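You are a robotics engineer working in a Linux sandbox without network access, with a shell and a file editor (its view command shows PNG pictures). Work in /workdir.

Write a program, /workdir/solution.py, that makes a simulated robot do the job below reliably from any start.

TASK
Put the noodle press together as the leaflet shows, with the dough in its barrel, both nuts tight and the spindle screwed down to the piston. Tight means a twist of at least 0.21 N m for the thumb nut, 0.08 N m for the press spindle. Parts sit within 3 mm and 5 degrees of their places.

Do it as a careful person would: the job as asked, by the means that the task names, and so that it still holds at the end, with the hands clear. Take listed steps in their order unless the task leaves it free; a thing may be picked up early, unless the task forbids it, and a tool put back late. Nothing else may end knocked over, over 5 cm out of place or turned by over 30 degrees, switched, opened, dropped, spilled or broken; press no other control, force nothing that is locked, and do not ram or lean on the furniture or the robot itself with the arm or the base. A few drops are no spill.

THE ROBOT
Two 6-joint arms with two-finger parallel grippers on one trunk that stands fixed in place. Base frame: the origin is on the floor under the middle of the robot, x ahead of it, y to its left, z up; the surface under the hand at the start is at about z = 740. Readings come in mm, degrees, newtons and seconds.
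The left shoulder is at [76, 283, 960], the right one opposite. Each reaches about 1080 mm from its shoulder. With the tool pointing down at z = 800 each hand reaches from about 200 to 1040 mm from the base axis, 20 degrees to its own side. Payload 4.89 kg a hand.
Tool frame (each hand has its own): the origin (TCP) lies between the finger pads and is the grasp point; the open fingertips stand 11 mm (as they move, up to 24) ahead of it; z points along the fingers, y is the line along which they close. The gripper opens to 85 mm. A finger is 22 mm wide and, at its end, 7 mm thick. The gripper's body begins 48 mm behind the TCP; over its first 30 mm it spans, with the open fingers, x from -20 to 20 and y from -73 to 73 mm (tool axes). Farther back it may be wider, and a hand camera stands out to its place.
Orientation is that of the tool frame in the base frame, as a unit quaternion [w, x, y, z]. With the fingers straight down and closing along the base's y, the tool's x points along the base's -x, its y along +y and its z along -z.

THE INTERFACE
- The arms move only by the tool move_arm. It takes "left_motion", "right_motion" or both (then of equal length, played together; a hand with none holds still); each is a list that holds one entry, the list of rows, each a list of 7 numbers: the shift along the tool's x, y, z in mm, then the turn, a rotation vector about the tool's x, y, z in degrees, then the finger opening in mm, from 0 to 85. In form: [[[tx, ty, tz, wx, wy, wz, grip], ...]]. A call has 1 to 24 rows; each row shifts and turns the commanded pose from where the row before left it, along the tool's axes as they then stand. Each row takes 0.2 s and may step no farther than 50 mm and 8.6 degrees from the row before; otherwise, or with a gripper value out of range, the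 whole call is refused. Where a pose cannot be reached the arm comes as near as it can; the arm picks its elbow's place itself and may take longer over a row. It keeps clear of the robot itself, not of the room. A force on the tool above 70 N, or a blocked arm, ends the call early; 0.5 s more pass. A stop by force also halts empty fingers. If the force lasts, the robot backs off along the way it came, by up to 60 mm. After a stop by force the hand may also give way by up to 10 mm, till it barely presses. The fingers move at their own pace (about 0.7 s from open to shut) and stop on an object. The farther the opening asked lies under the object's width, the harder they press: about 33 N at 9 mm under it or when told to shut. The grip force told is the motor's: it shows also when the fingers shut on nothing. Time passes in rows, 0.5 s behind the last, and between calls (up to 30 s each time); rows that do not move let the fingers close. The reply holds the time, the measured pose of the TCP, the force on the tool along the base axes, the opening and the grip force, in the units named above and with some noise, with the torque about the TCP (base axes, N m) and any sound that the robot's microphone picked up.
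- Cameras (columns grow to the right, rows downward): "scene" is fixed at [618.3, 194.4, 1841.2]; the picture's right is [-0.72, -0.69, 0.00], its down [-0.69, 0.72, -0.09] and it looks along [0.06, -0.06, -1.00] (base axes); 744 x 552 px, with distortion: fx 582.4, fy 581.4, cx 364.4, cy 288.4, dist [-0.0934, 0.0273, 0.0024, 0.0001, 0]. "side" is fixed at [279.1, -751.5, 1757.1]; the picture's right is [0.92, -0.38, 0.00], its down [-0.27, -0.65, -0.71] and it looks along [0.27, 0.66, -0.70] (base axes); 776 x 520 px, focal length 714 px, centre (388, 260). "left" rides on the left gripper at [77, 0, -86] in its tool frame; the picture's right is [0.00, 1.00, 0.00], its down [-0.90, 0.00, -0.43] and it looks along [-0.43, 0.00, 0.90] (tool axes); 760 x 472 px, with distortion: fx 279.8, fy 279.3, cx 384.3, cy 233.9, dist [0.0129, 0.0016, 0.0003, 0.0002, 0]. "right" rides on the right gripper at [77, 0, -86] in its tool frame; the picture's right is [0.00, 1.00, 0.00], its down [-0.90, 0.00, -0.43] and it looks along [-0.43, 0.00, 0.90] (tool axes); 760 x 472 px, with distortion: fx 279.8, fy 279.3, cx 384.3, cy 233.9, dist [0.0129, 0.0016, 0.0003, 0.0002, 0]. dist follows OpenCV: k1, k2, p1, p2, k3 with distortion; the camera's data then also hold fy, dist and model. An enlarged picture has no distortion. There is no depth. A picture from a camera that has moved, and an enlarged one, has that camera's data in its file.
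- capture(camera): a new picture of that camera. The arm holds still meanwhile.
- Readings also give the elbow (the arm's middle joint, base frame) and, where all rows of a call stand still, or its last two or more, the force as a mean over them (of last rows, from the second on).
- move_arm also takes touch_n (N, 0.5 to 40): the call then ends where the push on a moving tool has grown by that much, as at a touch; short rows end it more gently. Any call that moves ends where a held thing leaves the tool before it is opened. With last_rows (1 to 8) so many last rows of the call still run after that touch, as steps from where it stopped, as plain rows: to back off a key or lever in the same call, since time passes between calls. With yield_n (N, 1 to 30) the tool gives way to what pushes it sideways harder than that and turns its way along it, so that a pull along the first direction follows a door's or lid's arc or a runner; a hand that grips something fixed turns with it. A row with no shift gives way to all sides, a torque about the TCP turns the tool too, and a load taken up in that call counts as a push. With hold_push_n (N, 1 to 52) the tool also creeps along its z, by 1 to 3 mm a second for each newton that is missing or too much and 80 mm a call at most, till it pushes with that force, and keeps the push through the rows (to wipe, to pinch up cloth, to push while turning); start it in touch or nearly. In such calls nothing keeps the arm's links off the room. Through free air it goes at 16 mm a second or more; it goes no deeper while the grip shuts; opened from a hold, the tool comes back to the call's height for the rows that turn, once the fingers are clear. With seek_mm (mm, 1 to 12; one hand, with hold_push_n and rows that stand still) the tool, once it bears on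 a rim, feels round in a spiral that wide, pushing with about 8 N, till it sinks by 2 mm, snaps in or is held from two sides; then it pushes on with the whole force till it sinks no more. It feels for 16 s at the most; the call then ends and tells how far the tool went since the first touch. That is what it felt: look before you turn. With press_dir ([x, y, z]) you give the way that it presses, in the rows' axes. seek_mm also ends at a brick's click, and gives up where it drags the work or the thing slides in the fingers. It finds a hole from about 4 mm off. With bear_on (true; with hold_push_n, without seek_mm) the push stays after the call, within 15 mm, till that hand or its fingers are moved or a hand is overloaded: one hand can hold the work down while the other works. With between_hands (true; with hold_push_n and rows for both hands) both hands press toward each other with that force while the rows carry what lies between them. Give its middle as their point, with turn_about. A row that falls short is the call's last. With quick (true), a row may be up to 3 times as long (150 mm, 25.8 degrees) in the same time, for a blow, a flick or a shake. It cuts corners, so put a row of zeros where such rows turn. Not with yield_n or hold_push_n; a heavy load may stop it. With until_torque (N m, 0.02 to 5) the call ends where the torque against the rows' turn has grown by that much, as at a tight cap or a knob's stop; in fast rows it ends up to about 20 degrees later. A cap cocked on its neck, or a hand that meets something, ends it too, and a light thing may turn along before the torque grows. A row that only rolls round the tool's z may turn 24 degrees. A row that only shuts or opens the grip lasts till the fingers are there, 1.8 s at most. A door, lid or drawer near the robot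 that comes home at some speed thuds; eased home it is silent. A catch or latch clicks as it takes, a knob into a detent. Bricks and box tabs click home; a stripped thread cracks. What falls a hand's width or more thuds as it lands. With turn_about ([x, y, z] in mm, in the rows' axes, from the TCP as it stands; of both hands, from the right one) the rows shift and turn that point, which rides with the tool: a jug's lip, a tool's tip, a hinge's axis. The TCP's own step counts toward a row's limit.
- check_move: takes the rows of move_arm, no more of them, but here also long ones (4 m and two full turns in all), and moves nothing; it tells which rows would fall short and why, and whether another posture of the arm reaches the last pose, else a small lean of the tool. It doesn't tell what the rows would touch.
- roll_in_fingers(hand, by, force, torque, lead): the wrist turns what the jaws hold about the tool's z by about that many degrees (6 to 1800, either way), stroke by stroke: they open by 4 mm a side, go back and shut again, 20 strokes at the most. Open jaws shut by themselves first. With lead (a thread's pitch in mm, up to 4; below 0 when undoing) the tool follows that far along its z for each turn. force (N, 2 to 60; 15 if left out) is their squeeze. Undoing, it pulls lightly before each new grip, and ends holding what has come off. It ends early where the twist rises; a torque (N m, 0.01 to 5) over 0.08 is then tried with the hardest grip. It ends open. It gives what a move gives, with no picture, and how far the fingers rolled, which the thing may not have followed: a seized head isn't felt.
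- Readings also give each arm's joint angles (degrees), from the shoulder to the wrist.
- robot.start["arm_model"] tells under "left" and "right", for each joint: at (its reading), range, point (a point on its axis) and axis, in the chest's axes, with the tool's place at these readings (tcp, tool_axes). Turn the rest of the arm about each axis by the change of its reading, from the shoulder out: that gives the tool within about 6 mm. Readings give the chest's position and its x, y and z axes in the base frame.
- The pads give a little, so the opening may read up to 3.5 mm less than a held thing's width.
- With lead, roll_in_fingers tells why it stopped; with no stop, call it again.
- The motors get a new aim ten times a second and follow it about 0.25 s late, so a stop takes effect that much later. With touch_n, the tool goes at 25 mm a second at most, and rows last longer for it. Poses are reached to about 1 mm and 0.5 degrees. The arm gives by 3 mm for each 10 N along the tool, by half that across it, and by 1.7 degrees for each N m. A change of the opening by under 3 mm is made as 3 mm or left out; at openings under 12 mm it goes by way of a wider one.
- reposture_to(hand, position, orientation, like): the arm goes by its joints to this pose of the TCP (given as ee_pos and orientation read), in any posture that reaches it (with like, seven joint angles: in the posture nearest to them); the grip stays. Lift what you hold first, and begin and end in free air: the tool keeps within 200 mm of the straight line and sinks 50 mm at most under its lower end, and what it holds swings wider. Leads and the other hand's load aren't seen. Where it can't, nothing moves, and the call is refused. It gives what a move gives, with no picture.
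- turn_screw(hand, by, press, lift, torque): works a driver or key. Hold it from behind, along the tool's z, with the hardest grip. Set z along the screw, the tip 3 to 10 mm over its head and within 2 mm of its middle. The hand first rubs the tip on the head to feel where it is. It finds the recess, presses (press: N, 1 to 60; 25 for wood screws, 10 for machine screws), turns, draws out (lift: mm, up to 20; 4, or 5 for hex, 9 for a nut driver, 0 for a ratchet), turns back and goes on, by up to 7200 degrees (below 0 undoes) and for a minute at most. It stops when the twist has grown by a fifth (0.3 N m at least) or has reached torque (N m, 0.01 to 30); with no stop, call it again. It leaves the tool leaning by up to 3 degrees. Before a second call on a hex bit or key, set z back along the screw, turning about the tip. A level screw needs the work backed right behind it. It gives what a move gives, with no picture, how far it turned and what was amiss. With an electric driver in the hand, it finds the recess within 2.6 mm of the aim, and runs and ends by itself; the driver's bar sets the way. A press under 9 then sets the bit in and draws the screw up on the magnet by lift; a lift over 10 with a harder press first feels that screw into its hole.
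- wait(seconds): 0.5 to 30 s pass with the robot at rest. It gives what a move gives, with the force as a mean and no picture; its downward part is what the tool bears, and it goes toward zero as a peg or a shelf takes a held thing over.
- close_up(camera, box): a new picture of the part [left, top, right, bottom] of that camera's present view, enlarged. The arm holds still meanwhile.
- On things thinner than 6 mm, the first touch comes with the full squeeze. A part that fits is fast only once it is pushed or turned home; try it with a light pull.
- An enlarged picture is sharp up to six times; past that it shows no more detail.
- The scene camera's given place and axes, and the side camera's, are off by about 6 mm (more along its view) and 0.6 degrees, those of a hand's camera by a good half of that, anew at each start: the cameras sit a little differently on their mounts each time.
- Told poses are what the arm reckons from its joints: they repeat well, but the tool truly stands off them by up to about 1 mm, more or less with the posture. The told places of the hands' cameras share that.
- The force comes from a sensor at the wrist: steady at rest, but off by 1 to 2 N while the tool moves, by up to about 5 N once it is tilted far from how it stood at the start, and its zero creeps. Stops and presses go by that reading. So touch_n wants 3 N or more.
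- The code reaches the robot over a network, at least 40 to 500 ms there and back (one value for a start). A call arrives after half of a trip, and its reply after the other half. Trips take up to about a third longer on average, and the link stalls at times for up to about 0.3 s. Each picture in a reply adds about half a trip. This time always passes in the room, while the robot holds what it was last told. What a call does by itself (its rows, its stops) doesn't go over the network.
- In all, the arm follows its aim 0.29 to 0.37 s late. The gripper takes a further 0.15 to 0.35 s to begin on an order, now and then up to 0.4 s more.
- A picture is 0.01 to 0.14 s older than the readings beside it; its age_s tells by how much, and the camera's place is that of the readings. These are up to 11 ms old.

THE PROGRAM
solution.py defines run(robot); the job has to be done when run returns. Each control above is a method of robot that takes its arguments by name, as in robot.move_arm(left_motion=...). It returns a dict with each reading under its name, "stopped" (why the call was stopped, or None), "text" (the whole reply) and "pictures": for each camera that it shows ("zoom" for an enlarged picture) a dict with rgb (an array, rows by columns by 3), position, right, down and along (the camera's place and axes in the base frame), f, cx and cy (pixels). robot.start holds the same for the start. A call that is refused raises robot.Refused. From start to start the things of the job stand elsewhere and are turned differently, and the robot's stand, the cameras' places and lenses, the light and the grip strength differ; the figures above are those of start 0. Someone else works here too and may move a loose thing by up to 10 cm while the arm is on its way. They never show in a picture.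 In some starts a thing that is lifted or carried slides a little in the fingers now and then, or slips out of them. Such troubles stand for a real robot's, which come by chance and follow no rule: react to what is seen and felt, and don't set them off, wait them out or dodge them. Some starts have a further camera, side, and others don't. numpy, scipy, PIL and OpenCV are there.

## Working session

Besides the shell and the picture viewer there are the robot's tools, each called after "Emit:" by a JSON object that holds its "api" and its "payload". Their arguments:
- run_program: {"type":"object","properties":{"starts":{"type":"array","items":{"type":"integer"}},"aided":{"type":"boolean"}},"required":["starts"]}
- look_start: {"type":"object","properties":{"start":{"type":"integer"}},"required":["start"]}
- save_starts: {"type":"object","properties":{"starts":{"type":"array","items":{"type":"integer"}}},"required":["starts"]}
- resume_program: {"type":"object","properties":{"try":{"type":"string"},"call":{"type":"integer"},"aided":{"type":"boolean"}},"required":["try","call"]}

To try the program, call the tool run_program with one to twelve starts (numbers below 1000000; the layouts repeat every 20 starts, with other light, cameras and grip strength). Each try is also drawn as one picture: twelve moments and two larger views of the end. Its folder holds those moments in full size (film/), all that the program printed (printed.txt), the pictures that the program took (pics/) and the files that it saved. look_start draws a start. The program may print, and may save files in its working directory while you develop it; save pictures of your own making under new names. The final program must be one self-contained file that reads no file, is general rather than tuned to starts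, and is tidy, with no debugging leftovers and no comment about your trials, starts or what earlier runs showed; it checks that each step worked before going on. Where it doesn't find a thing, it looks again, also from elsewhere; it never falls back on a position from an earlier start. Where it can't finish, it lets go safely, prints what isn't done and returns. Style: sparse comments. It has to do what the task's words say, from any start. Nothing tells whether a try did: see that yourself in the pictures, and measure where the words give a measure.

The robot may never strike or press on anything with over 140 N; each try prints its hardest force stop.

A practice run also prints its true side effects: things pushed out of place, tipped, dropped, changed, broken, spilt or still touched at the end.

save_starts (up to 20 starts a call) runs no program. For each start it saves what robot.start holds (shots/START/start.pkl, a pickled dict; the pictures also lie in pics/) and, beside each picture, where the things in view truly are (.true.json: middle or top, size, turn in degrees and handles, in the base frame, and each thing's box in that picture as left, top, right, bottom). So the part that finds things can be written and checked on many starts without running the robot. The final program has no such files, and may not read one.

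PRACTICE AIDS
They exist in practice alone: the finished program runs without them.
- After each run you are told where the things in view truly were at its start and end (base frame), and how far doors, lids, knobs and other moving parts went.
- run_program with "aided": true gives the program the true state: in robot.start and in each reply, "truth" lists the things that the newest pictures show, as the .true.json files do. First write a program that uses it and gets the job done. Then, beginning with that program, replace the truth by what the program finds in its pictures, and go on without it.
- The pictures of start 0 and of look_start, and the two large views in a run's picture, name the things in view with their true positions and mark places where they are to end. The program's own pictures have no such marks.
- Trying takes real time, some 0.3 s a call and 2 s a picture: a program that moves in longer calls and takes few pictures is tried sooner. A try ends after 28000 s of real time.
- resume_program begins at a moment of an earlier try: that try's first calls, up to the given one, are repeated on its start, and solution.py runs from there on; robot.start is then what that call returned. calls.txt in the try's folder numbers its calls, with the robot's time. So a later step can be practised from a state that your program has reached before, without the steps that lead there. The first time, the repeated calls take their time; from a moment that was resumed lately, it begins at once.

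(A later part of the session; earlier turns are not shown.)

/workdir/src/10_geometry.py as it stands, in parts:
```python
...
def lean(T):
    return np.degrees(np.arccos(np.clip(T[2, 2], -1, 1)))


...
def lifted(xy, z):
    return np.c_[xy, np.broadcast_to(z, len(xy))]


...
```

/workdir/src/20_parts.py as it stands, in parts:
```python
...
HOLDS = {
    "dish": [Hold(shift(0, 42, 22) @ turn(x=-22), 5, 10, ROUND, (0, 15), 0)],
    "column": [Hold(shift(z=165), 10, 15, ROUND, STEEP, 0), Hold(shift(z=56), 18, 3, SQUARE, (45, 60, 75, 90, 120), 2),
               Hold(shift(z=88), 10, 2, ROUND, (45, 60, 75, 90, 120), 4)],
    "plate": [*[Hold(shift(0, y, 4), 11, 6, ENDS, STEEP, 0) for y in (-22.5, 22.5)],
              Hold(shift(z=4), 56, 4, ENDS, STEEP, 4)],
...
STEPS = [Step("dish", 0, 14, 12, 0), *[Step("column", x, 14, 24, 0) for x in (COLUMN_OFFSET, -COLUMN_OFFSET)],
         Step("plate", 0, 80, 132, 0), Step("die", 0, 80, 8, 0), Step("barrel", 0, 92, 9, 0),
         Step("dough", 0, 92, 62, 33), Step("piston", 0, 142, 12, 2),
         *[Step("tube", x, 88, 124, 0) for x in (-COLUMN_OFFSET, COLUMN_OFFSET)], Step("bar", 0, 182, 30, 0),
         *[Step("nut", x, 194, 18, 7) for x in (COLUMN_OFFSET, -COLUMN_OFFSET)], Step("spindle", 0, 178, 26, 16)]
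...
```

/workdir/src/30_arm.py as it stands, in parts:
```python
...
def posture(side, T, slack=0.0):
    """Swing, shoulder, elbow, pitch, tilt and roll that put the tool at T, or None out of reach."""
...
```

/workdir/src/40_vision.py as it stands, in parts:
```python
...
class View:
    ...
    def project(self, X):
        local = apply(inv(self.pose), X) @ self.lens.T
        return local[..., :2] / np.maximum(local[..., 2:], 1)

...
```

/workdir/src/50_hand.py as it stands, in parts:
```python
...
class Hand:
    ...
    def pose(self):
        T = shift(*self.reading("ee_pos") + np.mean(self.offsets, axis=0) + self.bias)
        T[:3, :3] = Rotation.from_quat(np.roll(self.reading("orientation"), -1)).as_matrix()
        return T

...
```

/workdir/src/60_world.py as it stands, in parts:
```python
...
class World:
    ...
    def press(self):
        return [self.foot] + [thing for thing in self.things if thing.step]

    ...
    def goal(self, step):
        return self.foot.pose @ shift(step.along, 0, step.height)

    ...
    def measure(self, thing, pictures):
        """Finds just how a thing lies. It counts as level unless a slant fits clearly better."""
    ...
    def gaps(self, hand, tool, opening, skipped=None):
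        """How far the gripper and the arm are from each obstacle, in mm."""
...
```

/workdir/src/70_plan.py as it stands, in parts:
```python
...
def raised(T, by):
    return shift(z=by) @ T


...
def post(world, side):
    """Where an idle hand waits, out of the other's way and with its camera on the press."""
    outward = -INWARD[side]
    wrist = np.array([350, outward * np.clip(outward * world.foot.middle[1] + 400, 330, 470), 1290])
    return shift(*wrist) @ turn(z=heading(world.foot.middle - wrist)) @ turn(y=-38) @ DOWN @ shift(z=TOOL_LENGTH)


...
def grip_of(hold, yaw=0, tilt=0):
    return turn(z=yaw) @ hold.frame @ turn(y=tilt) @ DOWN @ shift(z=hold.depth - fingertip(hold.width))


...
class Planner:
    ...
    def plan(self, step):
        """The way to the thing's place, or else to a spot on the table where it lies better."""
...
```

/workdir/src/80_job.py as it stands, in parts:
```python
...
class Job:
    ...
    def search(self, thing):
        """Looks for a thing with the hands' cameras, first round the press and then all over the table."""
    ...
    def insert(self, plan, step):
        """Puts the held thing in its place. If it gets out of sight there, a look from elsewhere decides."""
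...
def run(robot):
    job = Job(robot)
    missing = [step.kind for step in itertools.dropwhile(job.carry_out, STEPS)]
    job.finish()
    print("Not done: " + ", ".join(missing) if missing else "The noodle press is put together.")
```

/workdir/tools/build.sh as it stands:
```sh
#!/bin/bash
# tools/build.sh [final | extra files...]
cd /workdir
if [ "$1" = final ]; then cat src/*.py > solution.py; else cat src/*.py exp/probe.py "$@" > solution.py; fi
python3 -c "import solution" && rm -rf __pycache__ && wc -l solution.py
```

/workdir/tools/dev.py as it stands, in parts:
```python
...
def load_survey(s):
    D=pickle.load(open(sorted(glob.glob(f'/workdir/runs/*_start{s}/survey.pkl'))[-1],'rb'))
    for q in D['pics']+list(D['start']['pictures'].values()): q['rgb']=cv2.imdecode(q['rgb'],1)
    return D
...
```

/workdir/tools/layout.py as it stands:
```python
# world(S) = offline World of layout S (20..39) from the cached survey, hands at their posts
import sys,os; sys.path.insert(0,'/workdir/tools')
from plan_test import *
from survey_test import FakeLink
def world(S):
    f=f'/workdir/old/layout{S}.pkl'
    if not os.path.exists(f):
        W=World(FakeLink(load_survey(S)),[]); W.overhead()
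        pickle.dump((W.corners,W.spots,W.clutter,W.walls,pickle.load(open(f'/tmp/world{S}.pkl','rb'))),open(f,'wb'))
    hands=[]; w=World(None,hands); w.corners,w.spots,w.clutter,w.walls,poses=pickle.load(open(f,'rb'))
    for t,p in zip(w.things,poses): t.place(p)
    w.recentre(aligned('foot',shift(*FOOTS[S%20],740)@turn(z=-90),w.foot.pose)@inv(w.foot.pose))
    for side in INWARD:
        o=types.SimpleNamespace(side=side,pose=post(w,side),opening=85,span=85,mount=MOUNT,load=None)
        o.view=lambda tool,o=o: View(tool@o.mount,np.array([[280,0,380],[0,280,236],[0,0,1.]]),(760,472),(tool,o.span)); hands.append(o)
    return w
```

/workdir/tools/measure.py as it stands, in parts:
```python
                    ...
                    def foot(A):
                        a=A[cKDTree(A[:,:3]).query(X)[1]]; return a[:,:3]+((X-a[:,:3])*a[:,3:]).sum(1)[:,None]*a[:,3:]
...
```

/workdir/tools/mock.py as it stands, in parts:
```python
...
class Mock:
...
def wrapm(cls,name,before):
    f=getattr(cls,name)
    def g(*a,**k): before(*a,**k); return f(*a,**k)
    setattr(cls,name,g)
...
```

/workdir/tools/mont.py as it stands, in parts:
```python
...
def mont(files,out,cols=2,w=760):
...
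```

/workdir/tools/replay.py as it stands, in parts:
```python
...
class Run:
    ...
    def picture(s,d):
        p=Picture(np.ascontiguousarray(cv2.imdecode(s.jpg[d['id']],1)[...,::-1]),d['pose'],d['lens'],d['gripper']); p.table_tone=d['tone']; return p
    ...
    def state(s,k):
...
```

```bash
cd /workdir; cat > /tmp/a.py <<'E'
import sys; sys.path.insert(0,'/workdir/tools')
import mock
from mock import *
mock.S=int(sys.argv[1]); mock.R=Mock(load_survey(mock.S)); mock.out=[]
def chk(j,plan,thing,rise):
    if not plan.final:
        w=j.world; step=STEPS[len(w.press())-1]; print(step,thing.pose.round(2),[h.pose[:3,3] for h in w.hands],w.foot.pose)
        for h in w.hands:
          for yaw in (0,90):
            tool=w.goal(step)@grip_of(HOLDS[thing.kind][0],yaw)
            for r in (0,59): print(h.side,posture(h.side,raised(tool,r),99),w.gaps(h,raised(tool,r),28,thing))
        sys.exit()
wrapm(Job,'pick',chk)
run(mock.R)
E
OMP_NUM_THREADS=1 python3 /tmp/a.py 35;OMP_NUM_THREADS=1 python3 /tmp/a.py 29
```

```text
Step(kind='column', along=-66.0, height=14, slide=24, short=0) [[ -0.    -0.05  -1.   776.89]
 [  0.    -1.     0.05 361.29]
 [ -1.     0.     0.   749.  ]
 [  0.     0.     0.     1.  ]] [array([ 416.2 ,  225.55, 1099.3 ]), array([ 416.2, -307.5, 1099.3])] [[ -0.01  -1.     0.   548.39]
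 [  1.    -0.01   0.   -40.98]
 [  0.     0.     1.   740.  ]
 [  0.     0.     0.     1.  ]]
left [-36.41  34.41  76.57   0.    -0.   126.79] [164.73 380.41 608.27  30.    45.  ]
left [-36.41  31.96  71.51   0.    -0.   126.79] [223.73 380.41 608.27  45.  ]
left [ -36.41   34.41   76.57    0.     -0.   -143.21] [164.73 344.91 598.77  30.    45.  ]
left [ -36.41   31.96   71.51    0.     -0.   -143.21] [223.73 344.91 598.77  45.  ]
right [ 19.29  17.14 102.84   0.    -0.    71.09] [164.73 380.41 608.27  30.    45.  ]
right [19.29 13.62 97.9   0.   -0.   71.09] [223.73 380.41 608.27  45.  ]
right [ 19.29  17.14 102.84   0.    -0.   161.09] [164.73 344.91 598.77  30.    45.  ]
right [ 19.29  13.62  97.9    0.    -0.   161.09] [223.73 344.91 598.77  45.  ]
Step(kind='die', along=0, height=80, slide=8, short=0) [[   1.     -0.01    0.    913.51]
 [   0.01    1.      0.   -114.9 ]
 [   0.      0.      1.    740.  ]
 [   0.      0.      0.      1.  ]] [array([ 458.47,  301.25, 1099.3 ]), array([ 458.47, -294.48, 1099.3 ])] [[  0.02  -1.     0.   774.83]
 [  1.     0.02   0.     3.38]
 [  0.     0.     1.   740.  ]
 [  0.     0.     0.     1.  ]]
left [-20.91  53.78  53.86   0.    -0.   109.68] [ 86.78 386.71 543.79  30.     0.    30.     4.38   0.    27.53]
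left [-20.91  51.28  49.68   0.    -0.   109.68] [145.78 386.71 543.79  30.    27.81  30.    45.  ]
left [ -20.91   53.78   53.86    0.     -0.   -160.32] [ 86.78 351.22 534.29  30.     0.    30.     0.     0.    27.53]
left [ -20.91   51.28   49.68    0.     -0.   -160.32] [145.78 351.22 534.29  30.     5.3    5.3   45.  ]
right [21.36 54.34 52.79  0.   -0.   67.41] [ 86.78 386.71 543.79  30.     0.    30.     4.38   0.    27.53]
right [21.36 51.89 48.54  0.   -0.   67.41] [145.78 386.71 543.79  30.    27.81  30.    45.  ]
right [ 21.36  54.34  52.79   0.    -0.   157.41] [ 86.78 351.22 534.29  30.     0.    30.     0.     0.    27.53]
right [ 21.36  51.89  48.54   0.    -0.   157.41] [145.78 351.22 534.29  30.     5.3    5.3   45.  ]
```

```bash
cd /workdir
tools/build.sh
```

```text
1826 solution.py
```

Emit:
{"api": "run_program", "payload": {"starts": [49,52,55,57], "aided": true}}

```text
start 49: the program ran to its end; ended at 515 s after 280 calls; force stops 0; side effects: none; picture: runs/020_start49/film.png
truly, at the start (base frame, mm): steel dish middle [566.0, -33.0, 755.0], turned 28.0 degrees; column middle [858.0, 357.0, 847.0], turned -86.0 degrees; spacer tube middle [751.0, -305.0, 787.0], turned -52.0 degrees; column middle [861.0, 302.0, 847.0], turned -86.0 degrees; spacer tube middle [950.0, -354.0, 787.0], turned -65.0 degrees; cradle plate middle [656.0, 291.0, 760.0], turned -101.0 degrees; bridge bar middle [790.0, 241.0, 756.0], turned -101.0 degrees; brass die middle [901.0, -106.0, 750.0], turned 104.0 degrees; barrel middle [602.0, 104.0, 771.0], turned 136.0 degrees; dough roll middle [728.0, -411.0, 769.0], turned -86.0 degrees; piston middle [610.0, -206.0, 758.0], turned 36.0 degrees; thumb nut middle [627.0, -309.0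, 748.0], turned 90.0 degrees; thumb nut middle [602.0, -425.0, 748.0], turned 132.0 degrees; press spindle middle [939.0, 359.0, 754.0], turned 77.0 degrees; plate rest middle [698.0, 283.0, 748.0], turned -101.0 degrees; press foot middle [760.0, 10.0, 759.0], turned -90.0 degrees
truly, at the end (base frame, mm): steel dish middle [759.0, 10.0, 769.0], turned 53.0 degrees; column middle [760.0, -56.0, 853.0], turned -90.0 degrees; spacer tube middle [751.0, -305.0, 787.0], turned -52.0 degrees; column middle [760.0, 76.0, 853.0], turned -90.0 degrees; spacer tube middle [950.0, -354.0, 787.0], turned -65.0 degrees; cradle plate middle [760.0, 10.0, 824.0], turned -90.0 degrees; bridge bar middle [790.0, 241.0, 756.0], turned -101.0 degrees; brass die middle [935.0, -50.0, 751.0], turned 104.0 degrees; barrel middle [602.0, 104.0, 771.0], turned 136.0 degrees; dough roll middle [728.0, -411.0, 769.0], turned -86.0 degrees; piston middle [610.0, -206.0, 758.0], turned 36.0 degrees; thumb nut middle [627.0, -309.0, 748.0], turned 90.0 degrees; thumb nut middle [602.0, -425.0, 748.0], turned 132.0 degrees; press spindle middle [939.0, 359.0, 754.0], turned 77.0 degrees
die: the die is not where it was
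die: the right hand cannot get a view of the die
die: the right hand cannot get a view of the die
die: the right hand cannot get a view of the die
die: the right hand cannot get a view of the die
die: the right hand cannot get a view of the die
die: the right hand cannot get a view of the die
die: the right hand cannot get a view of the die
die: the right hand cannot get a view of the die
die: the right hand cannot get a view of the die
Not done: die, barrel, dough, piston, tube, tube, bar, nut, nut, spindle

start 52: the program ran to its end; ended at 126 s after 62 calls; force stops 0; side effects: none; picture: runs/020_start52/film.png
truly, at the start (base frame, mm): steel dish middle [413.0, -25.0, 755.0], turned 88.0 degrees; column middle [677.0, 535.0, 847.0], turned -97.0 degrees; spacer tube middle [688.0, -41.0, 787.0], turned -80.0 degrees; column middle [671.0, 480.0, 847.0], turned -97.0 degrees; spacer tube middle [562.0, -233.0, 787.0], turned -93.0 degrees; cradle plate middle [462.0, 411.0, 760.0], turned -83.0 degrees; bridge bar middle [512.0, 203.0, 751.0], turned 84.0 degrees; brass die middle [527.0, 3.0, 750.0], turned 178.0 degrees; barrel middle [419.0, 243.0, 771.0], turned 165.0 degrees; dough roll middle [585.0, -115.0, 769.0], turned -125.0 degrees; piston middle [785.0, -76.0, 758.0], turned 147.0 degrees; thumb nut middle [400.0, -114.0, 748.0], turned 81.0 degrees; thumb nut middle [464.0, -141.0, 748.0], turned -56.0 degrees; press spindle middle [778.0, 559.0, 754.0], turned 142.0 degrees; column holder middle [669.0, 465.0, 759.0], turned -97.0 degrees; saucer middle [585.0, -115.0, 746.0], turned -125.0 degrees
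truly, at the end (base frame, mm): steel dish middle [610.0, 159.0, 769.0], turned 116.0 degrees; column middle [677.0, 535.0, 847.0], turned -97.0 degrees; spacer tube middle [688.0, -41.0, 787.0], turned -80.0 degrees; column middle [671.0, 480.0, 847.0], turned -97.0 degrees; spacer tube middle [562.0, -233.0, 787.0], turned -93.0 degrees; cradle plate middle [462.0, 411.0, 760.0], turned -83.0 degrees; bridge bar middle [512.0, 203.0, 751.0], turned 84.0 degrees; brass die middle [527.0, 3.0, 750.0], turned 178.0 degrees; barrel middle [419.0, 243.0, 771.0], turned 165.0 degrees; dough roll middle [585.0, -115.0, 769.0], turned -125.0 degrees; piston middle [785.0, -76.0, 758.0], turned 147.0 degrees; thumb nut middle [400.0, -114.0, 748.0], turned 81.0 degrees; thumb nut middle [464.0, -141.0, 748.0], turned -56.0 degrees; press spindle middle [778.0, 559.0, 754.0], turned 142.0 degrees; press foot middle [610.0, 160.0, 759.0], turned -90.0 degrees; plate rest middle [505.0, 416.0, 748.0], turned -83.0 degrees
dish: the right hand has no free way
dish: the right hand has no free way
dish: the right hand has no free way
dish: the right hand has no free way
dish: the right hand has no free way
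dish: the right hand has no free way
dish: the right hand has no free way
dish: the right hand has no free way
dish: the right hand has no free way
dish: the right hand has no free way
The hands stay over the table: the right hand has no free way
Not done: dish, column, column, plate, die, barrel, dough, piston, tube, tube, bar, nut, nut, spindle

start 55: the program ran to its end; ended at 1104 s after 570 calls; force stops 0; side effects: none; picture: runs/020_start55/film.png
truly, at the start (base frame, mm): steel dish middle [489.0, -235.0, 755.0], turned 80.0 degrees; column middle [674.0, 329.0, 847.0], turned -96.0 degrees; spacer tube middle [637.0, -254.0, 787.0], turned -76.0 degrees; column middle [668.0, 274.0, 847.0], turned -96.0 degrees; spacer tube middle [696.0, -374.0, 787.0], turned -98.0 degrees; cradle plate middle [437.0, 235.0, 760.0], turned -91.0 degrees; bridge bar middle [355.0, 188.0, 751.0], turned -93.0 degrees; brass die middle [392.0, 29.0, 750.0], turned -78.0 degrees; barrel middle [672.0, -185.0, 771.0], turned 158.0 degrees; dough roll middle [550.0, -416.0, 769.0], turned -119.0 degrees; piston middle [394.0, -57.0, 758.0], turned 178.0 degrees; thumb nut middle [595.0, -189.0, 748.0], turned 79.0 degrees; thumb nut middle [388.0, -268.0, 748.0], turned 98.0 degrees; press spindle middle [608.0, 172.0, 775.0], turned 20.0 degrees; column holder middle [667.0, 259.0, 759.0], turned -96.0 degrees; plate rest middle [480.0, 235.0, 748.0], turned -91.0 degrees
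truly, at the end (base frame, mm): steel dish middle [560.0, -41.0, 769.0], turned 111.0 degrees; column middle [560.0, -106.0, 853.0], turned -92.0 degrees; spacer tube middle [560.0, -106.0, 875.0], turned -123.0 degrees; column middle [560.0, 26.0, 853.0], turned -92.0 degrees; spacer tube middle [560.0, 26.0, 875.0], turned 175.0 degrees; cradle plate middle [560.0, -40.0, 824.0], turned -90.0 degrees; bridge bar middle [560.0, -39.0, 933.0], turned -90.0 degrees; brass die middle [560.0, -41.0, 830.0], turned -108.0 degrees; barrel middle [559.0, -41.0, 863.0], turned 171.0 degrees; dough roll middle [560.0, -40.0, 857.0], turned -77.0 degrees; piston middle [560.0, -40.0, 900.0], turned -135.0 degrees; thumb nut middle [560.0, 26.0, 942.0], turned -2.0 degrees; thumb nut middle [560.0, -106.0, 942.0], turned 144.0 degrees; press spindle middle [560.0, -39.0, 980.0], turned -134.0 degrees; press foot middle [560.0, -40.0, 759.0], turned -90.0 degrees; leaflet middle [881.0, -46.0, 873.0], turned -86.0 degrees
spindle: the left hand has no free way
spindle: the left hand has no free way
spindle: the left hand has no free way
spindle: the left hand has no free way
spindle: the left hand has no free way
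spindle: the left hand has no free way
spindle: the left hand has no free way
spindle: the left hand has no free way
spindle: the left hand has no free way
spindle: the left hand has no free way
The hands stay over the table: the left hand has no free way
Not done: spindle

start 57: the program ran to its end; ended at 1213 s after 627 calls; force stops 0; side effects: none; picture: runs/020_start57/film.png
truly, at the start (base frame, mm): steel dish middle [457.0, -175.0, 755.0], turned 175.0 degrees; column middle [703.0, 355.0, 847.0], turned -86.0 degrees; spacer tube middle [672.0, -295.0, 787.0], turned -129.0 degrees; column middle [707.0, 300.0, 847.0], turned -86.0 degrees; spacer tube middle [637.0, -381.0, 787.0], turned -74.0 degrees; cradle plate middle [454.0, 200.0, 760.0], turned -67.0 degrees; bridge bar middle [484.0, 306.0, 762.0], turned 110.0 degrees; brass die middle [754.0, -340.0, 750.0], turned 3.0 degrees; barrel middle [464.0, -51.0, 771.0], turned 25.0 degrees; dough roll middle [579.0, -254.0, 769.0], turned -107.0 degrees; piston middle [618.0, -145.0, 758.0], turned -153.0 degrees; thumb nut middle [499.0, -388.0, 748.0], turned -145.0 degrees; thumb nut middle [695.0, -171.0, 748.0], turned 118.0 degrees; press spindle middle [664.0, 200.0, 754.0], turned 6.0 degrees; plate rest middle [494.0, 218.0, 748.0], turned -67.0 degrees; saucer middle [579.0, -254.0, 746.0], turned -107.0 degrees
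truly, at the end (base frame, mm): steel dish middle [610.0, 10.0, 769.0], turned 130.0 degrees; column middle [610.0, -56.0, 853.0], turned -2.0 degrees; spacer tube middle [610.0, -56.0, 875.0], turned -71.0 degrees; column middle [610.0, 76.0, 853.0], turned -92.0 degrees; spacer tube middle [610.0, 77.0, 875.0], turned 14.0 degrees; cradle plate middle [610.0, 10.0, 824.0], turned -90.0 degrees; bridge bar middle [610.0, 10.0, 933.0], turned 90.0 degrees; brass die middle [610.0, 11.0, 830.0], turned -56.0 degrees; barrel middle [611.0, 11.0, 863.0], turned -4.0 degrees; dough roll middle [610.0, 11.0, 857.0], turned -45.0 degrees; piston middle [611.0, 11.0, 900.0], turned 175.0 degrees; thumb nut middle [610.0, -56.0, 942.0], turned -92.0 degrees; thumb nut middle [610.0, 76.0, 942.0], turned 156.0 degrees; press spindle middle [610.0, 10.0, 964.0], turned 2.0 degrees; plate rest middle [494.0, 217.0, 748.0], turned -67.0 degrees
The noodle press is put together.
```

```bash
cd /workdir; python3 tools/sum.py 49 52 55 57 | uniq | awk '!(/!!/ && seen[substr($0,index($0,"] "))]++>0)' | cut -c1-150; cat > /tmp/a.py <<'E'
import sys; sys.path.insert(0,'/workdir/tools')
from layout import *
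for n,k in (('52',1),('55',0)):
    w,tag=Run(n).state(0); h=w.hands[k]; print(n,tag,h.pose[:3].round(2),posture(h.side,h.pose,99),h.span)
    g=post(w,h.side); print('goal',posture(h.side,g,99),w.gaps(h,g,h.span))
    for r in (0,30,60,120,200): print(r,posture(h.side,raised(h.pose,r),99),w.gaps(h,raised(h.pose,r),h.span))
E
OMP_NUM_THREADS=1 python3 /tmp/a.py
```

```text
== 020_start49
start  
[35] dish p0.87 w0.67 l0.76 c0.81 <r c6.2 t22/22 w5>
[60] column p0.89 w0.73 l0.69 c0.75 <l c4.6 t0/0 w10>
[85] column p0.87 w0.71 l0.71 c0.71 <l c4.6 t0/0 w10>
[111] plate p0.85 w0.67 l0.67 c0.80 <l c7.5 t0/0 w11>
[139] die   
    !![142] the die is not where it was
[157] die   
    !![158] the right hand cannot get a view of the die
[172] die   
[187] die   
[202] die   
[217] die   
[232] die   
[247] die   
[262] die   
[277] die   
== 020_start52
start  
[35] dish p0.88 w0.71 l0.79 c0.82 <r c6.1 t22/22 w5> 
    !![62] the right hand has no free way 
    !![62] the right hand has no free way
== 020_start55
start  
[35] dish p0.90 w0.74 l0.82 c0.83 <r c5.7 t22/22 w5>
[65] column p0.90 w0.72 l0.71 c0.75 <l c3.7 t0/0 w10>
[90] column p0.88 w0.71 l0.79 c0.81 <l c3.7 t0/0 w10>
[117] plate p0.81 w0.68 l0.77 c0.81 <l c6.9 t0/0 w11>
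[143] die p0.92 w0.66 l0.78 c0.74 <l c5.6 t0/0 w54>
[169] barrel p0.94 w0.66 l0.77 c0.80 <r c3.9 t0/0 w49>
[193] dough p0.93 w0.64 l0.67 c0.76 <r c3.9 t0/0 w33> 
    [211] squeeze 0.73 ask 31 w 31.6 
    [217] squeeze 0.32 ask 31 w 31.6 
    [224] squeeze 0.6 ask 31 w 31.6
[231] piston p0.88 w0.64 l0.64 c0.69 <r c3.4 t0/0 w18>
[255] tube p0.94 w0.63 l0.66 c0.73 <r c4.6 t0/0 w22>
[280] tube p0.95 w0.60 l0.75 c0.77 <r c4.9 t0/0 w22>
[309] bar p0.87 w0.68 l0.77 c0.82 <l c5.2 t0/0 w32>
[333] nut p0.91 w0.60 l0.80 c0.83 <r c5.4 t0/0 w30>
[441] nut p0.89 w0.60 l0.74 c0.78 <r c4.2 t0/0 w30>
[537] spindle p0.69 w0.50 l0.64 c0.64 <l c11.0 t44/90 w14> 
    txt[568] left hand out of reach, approached as far as the arm can: row 3 (row 3: joint 3 at its end (1 is at the shoulder); short by 7. 
    !![570] the left hand has no free way 
    !![570] the left hand has no free way
== 020_start57
start  
[35] dish p0.92 w0.71 l0.80 c0.86 <r c5.4 t22/22 w5>
[63] column p0.81 w0.72 l0.75 c0.76 <l c3.8 t0/0 w10>
[89] column p0.83 w0.69 l0.73 c0.75 <l c3.8 t0/0 w10>
[119] plate p0.84 w0.68 l0.70 c0.81 <l c6.6 t0/0 w11>
[143] die p0.91 w0.61 l0.74 c0.73 <r c6.7 t0/0 w54>
[170] barrel p0.93 w0.62 l0.74 c0.77 <r c3.3 t0/0 w49>
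[195] dough p0.94 w0.61 l0.73 c0.72 <r c4.1 t0/0 w33> 
    [213] squeeze 0.98 ask 31 w 31.1 
    [217] squeeze 0.92 ask 31 w 31.1 
    [228] squeeze 0.65 ask 31 w 31.1
[234] piston p0.87 w0.61 l0.64 c0.73 <r c4.2 t0/0 w18>
[259] tube p0.94 w0.60 l0.82 c0.77 <r c4.8 t0/0 w22>
[283] tube p0.94 w0.59 l0.75 c0.74 <r c4.7 t0/0 w22>
[307] bar p0.83 w0.67 l0.75 c0.78 <l c3.3 t7/0 w32>
[331] nut p0.90 w0.58 l0.72 c0.75 <r c5.6 t0/0 w30>
[428] nut p0.91 w0.58 l0.68 c0.73 <r c4.6 t0/0 w30>
[518] spindle p0.63 w0.64 l0.69 c0.66 <l c12.8 t20/90 w14>
52 the right hand has no free way [[ -0.    -0.92   0.4  540.13]
 [ -1.     0.    -0.   159.47]
 [  0.    -0.4   -0.92 842.19]] [ 45.38  41.24  87.31 -16.85 -16.5   47.  ] 23
goal [ -8.95 -29.81 129.11 -14.23  35.62  66.47] [333.72 590.33 936.54  45.  ]
0 [ 45.38  41.24  87.31 -16.85 -16.5   47.  ] [ 72.73 479.69 551.15  30.    30.    30.    30.    15.76]
30 [ 45.38  38.81  86.38 -16.85 -16.5   47.  ] [102.73 479.69 551.15  30.     9.58]
60 [ 45.38  36.58  85.13 -16.85 -16.5   47.  ] [132.73 479.69 551.15   8.26]
120 [ 45.38  32.74  81.7  -16.85 -16.5   47.  ] [192.73 479.69 551.15  17.09]
200 [ 45.38  29.1   75.09 -16.85 -16.5   47.  ] [272.73 479.69 551.15  37.87]
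55 the left hand has no free way [[  0.01  -0.5   -0.86 608.11]
 [  0.01   0.86  -0.5  -10.63]
 [  1.    -0.     0.02 980.13]] [-12.77  81.81   0.    91.18 -42.92  -0.91] 32
goal [ 15.11 -31.71 128.79  -9.65 -36.93 -74.2 ] [334.28 540.75 181.82  45.  ]
0 [-12.77  81.81   0.    91.18 -42.92  -0.91] [-30.]
30 [-12.77  79.74   0.    91.18 -42.92  -0.91] [-30.]
60 [-12.77  77.7    0.    91.18 -42.92  -0.91] [-30.]
120 [-12.77  73.71   0.    91.18 -42.92  -0.91] [-30.]
200 [-12.77  68.64   0.    91.18 -42.92  -0.91] [-30.]
```

```bash
cd /workdir; grep -n "die" runs/020_start49/log.txt | grep -A30 "STEP die 0 try 0" | cut -c1-190 | head -24; grep -A60 "PICK spindle" runs/020_start55/log.txt | grep -v watch | cut -c1-190 | head -24; cat > /tmp/a.py <<'E'
import sys; sys.path.insert(0,'/workdir/tools')
from layout import *
R=Run('49'); w,tag=R.state(1); t=[t for t in w.things if t.kind=='die'][0]; print(t.middle,lean(t.pose))
f=[f for f in R.fits.values() if f['pictures'][0]['gripper'] is None][-1]; p=R.picture(f['pictures'][0]); im=bgr(p.rgb,1.2)
for u in p.project(lifted(w.clutter[:,:2],740)): cv2.circle(im,tuple(u.round().astype(int)),1,(0,0,255),-1)
for u in p.project(t.points): cv2.circle(im,tuple(u.round().astype(int)),1,(0,255,0),-1)
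mont([im],'/workdir/view/a.png',1,1100)
E
OMP_NUM_THREADS=1 python3 /tmp/a.py
```

```text
323:[139 t304] STEP die 0 try 0
326:[142 t311]   fit 227 inspect>glance die 0.01/0.01 d [-1.9  6.6  0. ] at [898.7 -99.4 740. ] lean 0.0 err [-36.3 -49.4  -0.5] 0.1s
327:[142 t311] SETBACK the die is not where it was
337:[155 t322]   fit 233 survey>refresh die 0.01/0.01 d [0.3 9.2 0. ] at [900.9 -96.8 740. ] lean 0.0 err [-34.1 -46.8  -0.5] 0.1s
346:[155 t322]    rough 242 find>sightings die 0.82/0.82 d [0. 0. 0.] at [934.5 -49.8 740. ] lean 0.0 err [-0.5  0.2 -0.5] 0.0s
347:[155 t322]    rough 243 find>sightings die 0.54/0.54 d [-0.2 -0.2  0. ] at [941.6 -52.2 766.9] lean 90.0 err [-3.3  1.5 15.9] 0.0s
348:[155 t322]    rough 244 find>sightings die 0.53/0.53 d [-0. -0.  0.] at [919.7 -44.2 766.9] lean 90.0 err [-5.5  2.1 15.9] 0.0s
349:[155 t322]    rough 245 find>sightings die 0.53/0.53 d [-0.3 -0.4  0. ] at [941.8 -50.8 766.9] lean 90.0 err [-3.5  1.4 15.9] 0.0s
350:[155 t322]    rough 246 find>sightings die 0.54/0.54 d [0.  0.3 0. ] at [939.2 -54.1 766.9] lean 90.0 err [-4.3  2.2 15.9] 0.1s
351:[155 t322]    rough 247 find>sightings die 0.70/0.70 d [0.1 0.  0. ] at [937.7 -51.2 761. ] lean 180.0 err [ 2.7 -1.2 -0.5] 0.0s
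354:[157 t338] STEP die 0 try 1
356:[158 t339] SETBACK the right hand cannot get a view of the die
365:[170 t345]   fit 253 survey>refresh die 0.82/0.82 d [ 0. -0.  0.] at [934.5 -49.8 740. ] lean 0.0 err [-0.5  0.2 -0.5] 0.1s
376:[172 t358] STEP die 0 try 2
378:[173 t360] SETBACK the right hand cannot get a view of the die
387:[185 t366]   fit 267 survey>refresh die 0.82/0.82 d [0. 0. 0.] at [934.5 -49.8 740. ] lean 0.0 err [-0.5  0.2 -0.5] 0.1s
398:[187 t379] STEP die 0 try 3
400:[188 t381] SETBACK the right hand cannot get a view of the die
409:[200 t387]   fit 281 survey>refresh die 0.82/0.82 d [-0.  0.  0.] at [934.5 -49.8 740. ] lean 0.0 err [-0.5  0.2 -0.5] 0.1s
420:[202 t400] STEP die 0 try 4
422:[203 t402] SETBACK the right hand cannot get a view of the die
431:[215 t408]   fit 295 survey>refresh die 0.82/0.82 d [0. 0. 0.] at [934.5 -49.8 740. ] lean 0.0 err [-0.5  0.2 -0.5] 0.1s
442:[217 t422] STEP die 0 try 5
444:[218 t423] SETBACK the right hand cannot get a view of the die
[543 t1042]  PICK spindle left cost 11.0 tilt 44/90 width 14 open 32/32 final True
[544 t1057]    mv l fetch>pick>grip 1  [687.5, 277.9, 866.3] F [1.4, 1.0, 0.6] Mz 0.01 w 31.6 0.0 
[545 t1063]    mv l fetch>pick>travel 24  [578.8, 174.6, 882.4] F [-1.2, -0.5, -2.3] Mz -0.02 w 31.9 0.0 
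[546 t1066]    mv l fetch>pick>travel 9  [557.4, 154.1, 831.7] F [-1.2, -0.7, -2.1] Mz -0.02 w 31.6 0.2 
[547 t1066]   fit 460 fetch>pick spindle 0.69/0.69 d [1.6 0.2 0. ] at [575.9 170.2 743. ] lean 47.3 err [ 1.8 -0.  -0.6] 0.1s
[548 t1067]    mv l fetch>pick>line 1  [562.8, 155.1, 826.8] F [-2.1, -0.9, -2.8] Mz 0.01 w 31.6 0.0 
[549 t1070]    mv l pick>feel>line 11 {'touch_n': 4} [599.1, 167.6, 787.1] F [-2.1, -1.1, -1.9] Mz 0.02 w 31.6 0.0 
[550 t1071]    mv l pick>aim>line 1  [598.1, 168.6, 787.4] F [-1.8, -1.1, -2.4] Mz 0.03 w 31.9 0.1 
[551 t1073]    mv l fetch>pick>grip 1  [597.8, 168.3, 787.4] F [-2.9, -2.3, -1.8] Mz -0.01 w 13.3 22.5 
[552 t1075]    mv l pick>feel>line 10 {'touch_n': 12} [598.6, 168.2, 832.3] F [-2.0, -1.2, -3.9] Mz 0.01 w 13.3 22.6 
[553 t1082]    mv l insert>guide>travel 24  [587.9, 86.6, 1057.1] F [1.3, 1.3, 0.1] Mz 0.08 w 13.3 22.6 
[554 t1087]    mv l insert>guide>travel 24  [573.6, -28.1, 1039.0] F [1.9, 0.3, -0.1] Mz -0.06 w 13.3 22.7 
[555 t1088]    mv l insert>guide>travel 2  [573.2, -27.9, 1016.3] F [1.4, -0.3, 0.3] Mz -0.1 w 13.3 22.9 
[557 t1088]    rough 463 line_up>refit spindle 0.55/0.54 d [ 0.5 -1.1  0.3] at [562.3 -41.8 969.9] lean 1.1 err [ 0.5 -1.6  0. ] 0.1s
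[557 t1088]   fit 464 line_up>refit spindle 0.55/0.54 d [-0.1 -0.1  0.1] at [562.5 -41.8 970. ] lean 1.3 err [ 0.4 -1.7  0.1] 0.1s
[557 t1088]    rough 465 line_up>refit spindle 0.59/0.58 d [ 0.4 -1.1  0.3] at [561.9 -41.5 969.8] lean 0.6 err [ 0.4 -1.6 -0. ] 0.1s
[557 t1088]   fit 466 line_up>refit spindle 0.60/0.59 d [ 0.  -0.   0.2] at [562.1 -41.5 970. ] lean 0.8 err [ 0.4 -1.6  0.2] 0.1s
[558 t1092]    mv l guide>line_up>line 3  [573.5, -28.1, 1015.0] F [0.9, 0.1, -0.2] Mz 0.05 w 13.3 23.2 
[560 t1092]    rough 469 line_up>refit spindle 0.60/0.60 d [-0.1  0.3  0.3] at [559.6 -39.6 969.2] lean 0.2 err [-0.2 -1.6  0.3] 0.1s
[560 t1092]   fit 470 line_up>refit spindle 0.60/0.60 d [-0.1 -0.2  0.1] at [559.4 -39.9 969.3] lean 0.3 err [-0.4 -1.8  0.5] 0.1s
[560 t1092]    rough 471 line_up>refit spindle 0.63/0.59 d [-0.3  0.2  0.7] at [559.1 -39.6 969.6] lean 0.7 err [-0.4 -1.7  0.7] 0.1s
[560 t1092]   fit 472 line_up>refit spindle 0.64/0.58 d [-0.1 -0.1  0.2] at [559.1 -39.7 969.7] lean 0.6 err [-0.5 -1.8  0.9] 0.1s
[561 t1095]    mv l guide>line_up>line 2  [575.1, -31.2, 1015.1] F [0.5, 0.5, -0.9] Mz 0.08 w 13.3 22.6 
[563 t1095]    rough 475 line_up>refit spindle 0.63/0.57 d [ 0.4  0.3 -0.5] at [560.8 -40.6 969.3] lean 0.8 err [ 0.2 -0.8  0.4] 0.1s
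[934.48 -49.79 750.5 ] 0.0
```

View /workdir/view/a.png

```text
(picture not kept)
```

```bash
cd /workdir; grep -A80 "PICK spindle" runs/020_start55/log.txt | grep -v "watch\|rough" | cut -c1-190 | sed -n 20,36p; grep "fit.* spindle" runs/020_start57/log.txt | cut -c1-150 | head; OMP_NUM_THREADS=1 python3 tools/replay.py 55 3 520 460 466 472 478.0
```

```text
[563 t1095]   fit 476 line_up>refit spindle 0.63/0.58 d [ 0.2 -0.   0.1] at [560.8 -40.7 969.3] lean 0.6 err [ 0.4 -0.9  0.5] 0.1s
[563 t1095]   fit 478 line_up>refit spindle 0.63/0.57 d [-0.  -0.1  0. ] at [560.9 -40.6 969.3] lean 0.6 err [ 0.4 -0.8  0.5] 0.1s
[564 t1098]    mv l guide>line_up>line 1  [574.4, -31.3, 1014.3] F [1.2, 0.6, -0.6] Mz 0.05 w 13.3 22.3 
[565 t1099]    mv l guide>aim>line 2  [574.5, -30.2, 994.5] F [0.8, 1.0, 0.1] Mz 0.12 w 13.3 23.5 
[566 t1101]    mv l lower>feel>line 4 {'touch_n': 5} [574.3, -31.0, 980.5] F [1.3, 0.0, 2.5] Mz 0.01 w 13.3 22.7 STOP stopped in row 4 (left hand): the force on the tool changed by as much a
[567 t1102]    mv l insert>let_go>grip 1  [574.4, -30.1, 980.4] F [0.7, 0.3, 2.0] Mz 0.07 w 31.6 0.0 
[568 t1104]    mv l insert>let_go>line 4  [607.8, -10.6, 980.0] F [1.1, -0.2, 1.3] Mz -0.05 w 31.6 0.2 
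[568 t1104]    txt left hand out of reach, approached as far as the arm can: row 3 (row 3: joint 3 at its end (1 is at the shoulder); short by 7.0 mm and 0.0 degrees)
[570 t1104]   fit 482 confirm>refit spindle 0.64/0.62 d [-0.   0.1  0. ] at [559.4 -40.1 935. ] lean 0.6 err [-0.9 -1.5  1.2] 0.1s
[570 t1104]   fit 484 confirm>refit spindle 0.64/0.62 d [-0.  -0.   0.1] at [559.5 -39.9 935.1] lean 0.8 err [-0.9 -1.4  1.2] 0.1s
[570 t1104] SETBACK the left hand has no free way
[570 t1104] SETBACK the left hand has no free way
[570 t1104] SETBACK the left hand has no free way
[570 t1104] SETBACK the left hand has no free way
[570 t1104] SETBACK the left hand has no free way
[570 t1104] SETBACK the left hand has no free way
[570 t1104] SETBACK the left hand has no free way
[66 t125]   fit 82 inspect>glance spindle 0.58/0.58 d [0.3 0.4 0. ] at [658.3 245.8 753.9] lean 90.0 err [-0.6 -0.1 -0.1] 0.1s
[92 t174]   fit 143 inspect>glance spindle 0.58/0.58 d [ 0.4  0.6 -0. ] at [658.3 246.3 753.9] lean 90.0 err [-0.2  0.5 -0.1] 0.1s
[521 t1005]   fit 418 inspect>glance spindle 0.57/0.57 d [-0.7 -1.6 -0. ] at [658.3 244.8 753.9] lean 90.0 err [-1.  -1.1 -0.1] 0.1s
[524 t1008]    rough 420 settled>refit spindle 0.60/0.59 d [ 0.5 -0.1 -1.6] at [658.8 244.7 752.3] lean 90.0 err [-0.5 -1.2 -1.7] 0.3s
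[524 t1008]   fit 421 settled>refit spindle 0.60/0.58 d [ 0.  -0.1  0.1] at [658.8 244.6 752.4] lean 90.0 err [-0.5 -1.3 -1.6] 0.1s
[524 t1008]    rough 422 settled>refit spindle 0.62/0.59 d [0.  0.1 0. ] at [658.6 244.6 752.8] lean 90.5 err [-0.4 -1.3 -1.6] 0.1s
[524 t1008]   fit 423 settled>refit spindle 0.62/0.59 d [-0.2 -0.1  0.4] at [658.3 244.5 753.7] lean 91.1 err [-0.6 -1.3 -1.2] 0.1s
[524 t1008]    rough 427 settled>refit spindle 0.60/0.59 d [ 0.2 -0.1 -1.6] at [658.7 244.7 752.3] lean 90.0 err [-0.5 -1.2 -1.7] 0.1s
[524 t1008]   fit 428 settled>refit spindle 0.60/0.58 d [ 0.  -0.1  0.1] at [658.8 244.6 752.4] lean 90.0 err [-0.5 -1.3 -1.6] 0.1s
[524 t1008]    rough 429 settled>refit spindle 0.62/0.59 d [0.  0.  0.1] at [658.5 244.6 753. ] lean 90.6 err [-0.5 -1.3 -1.6] 0.1s
```

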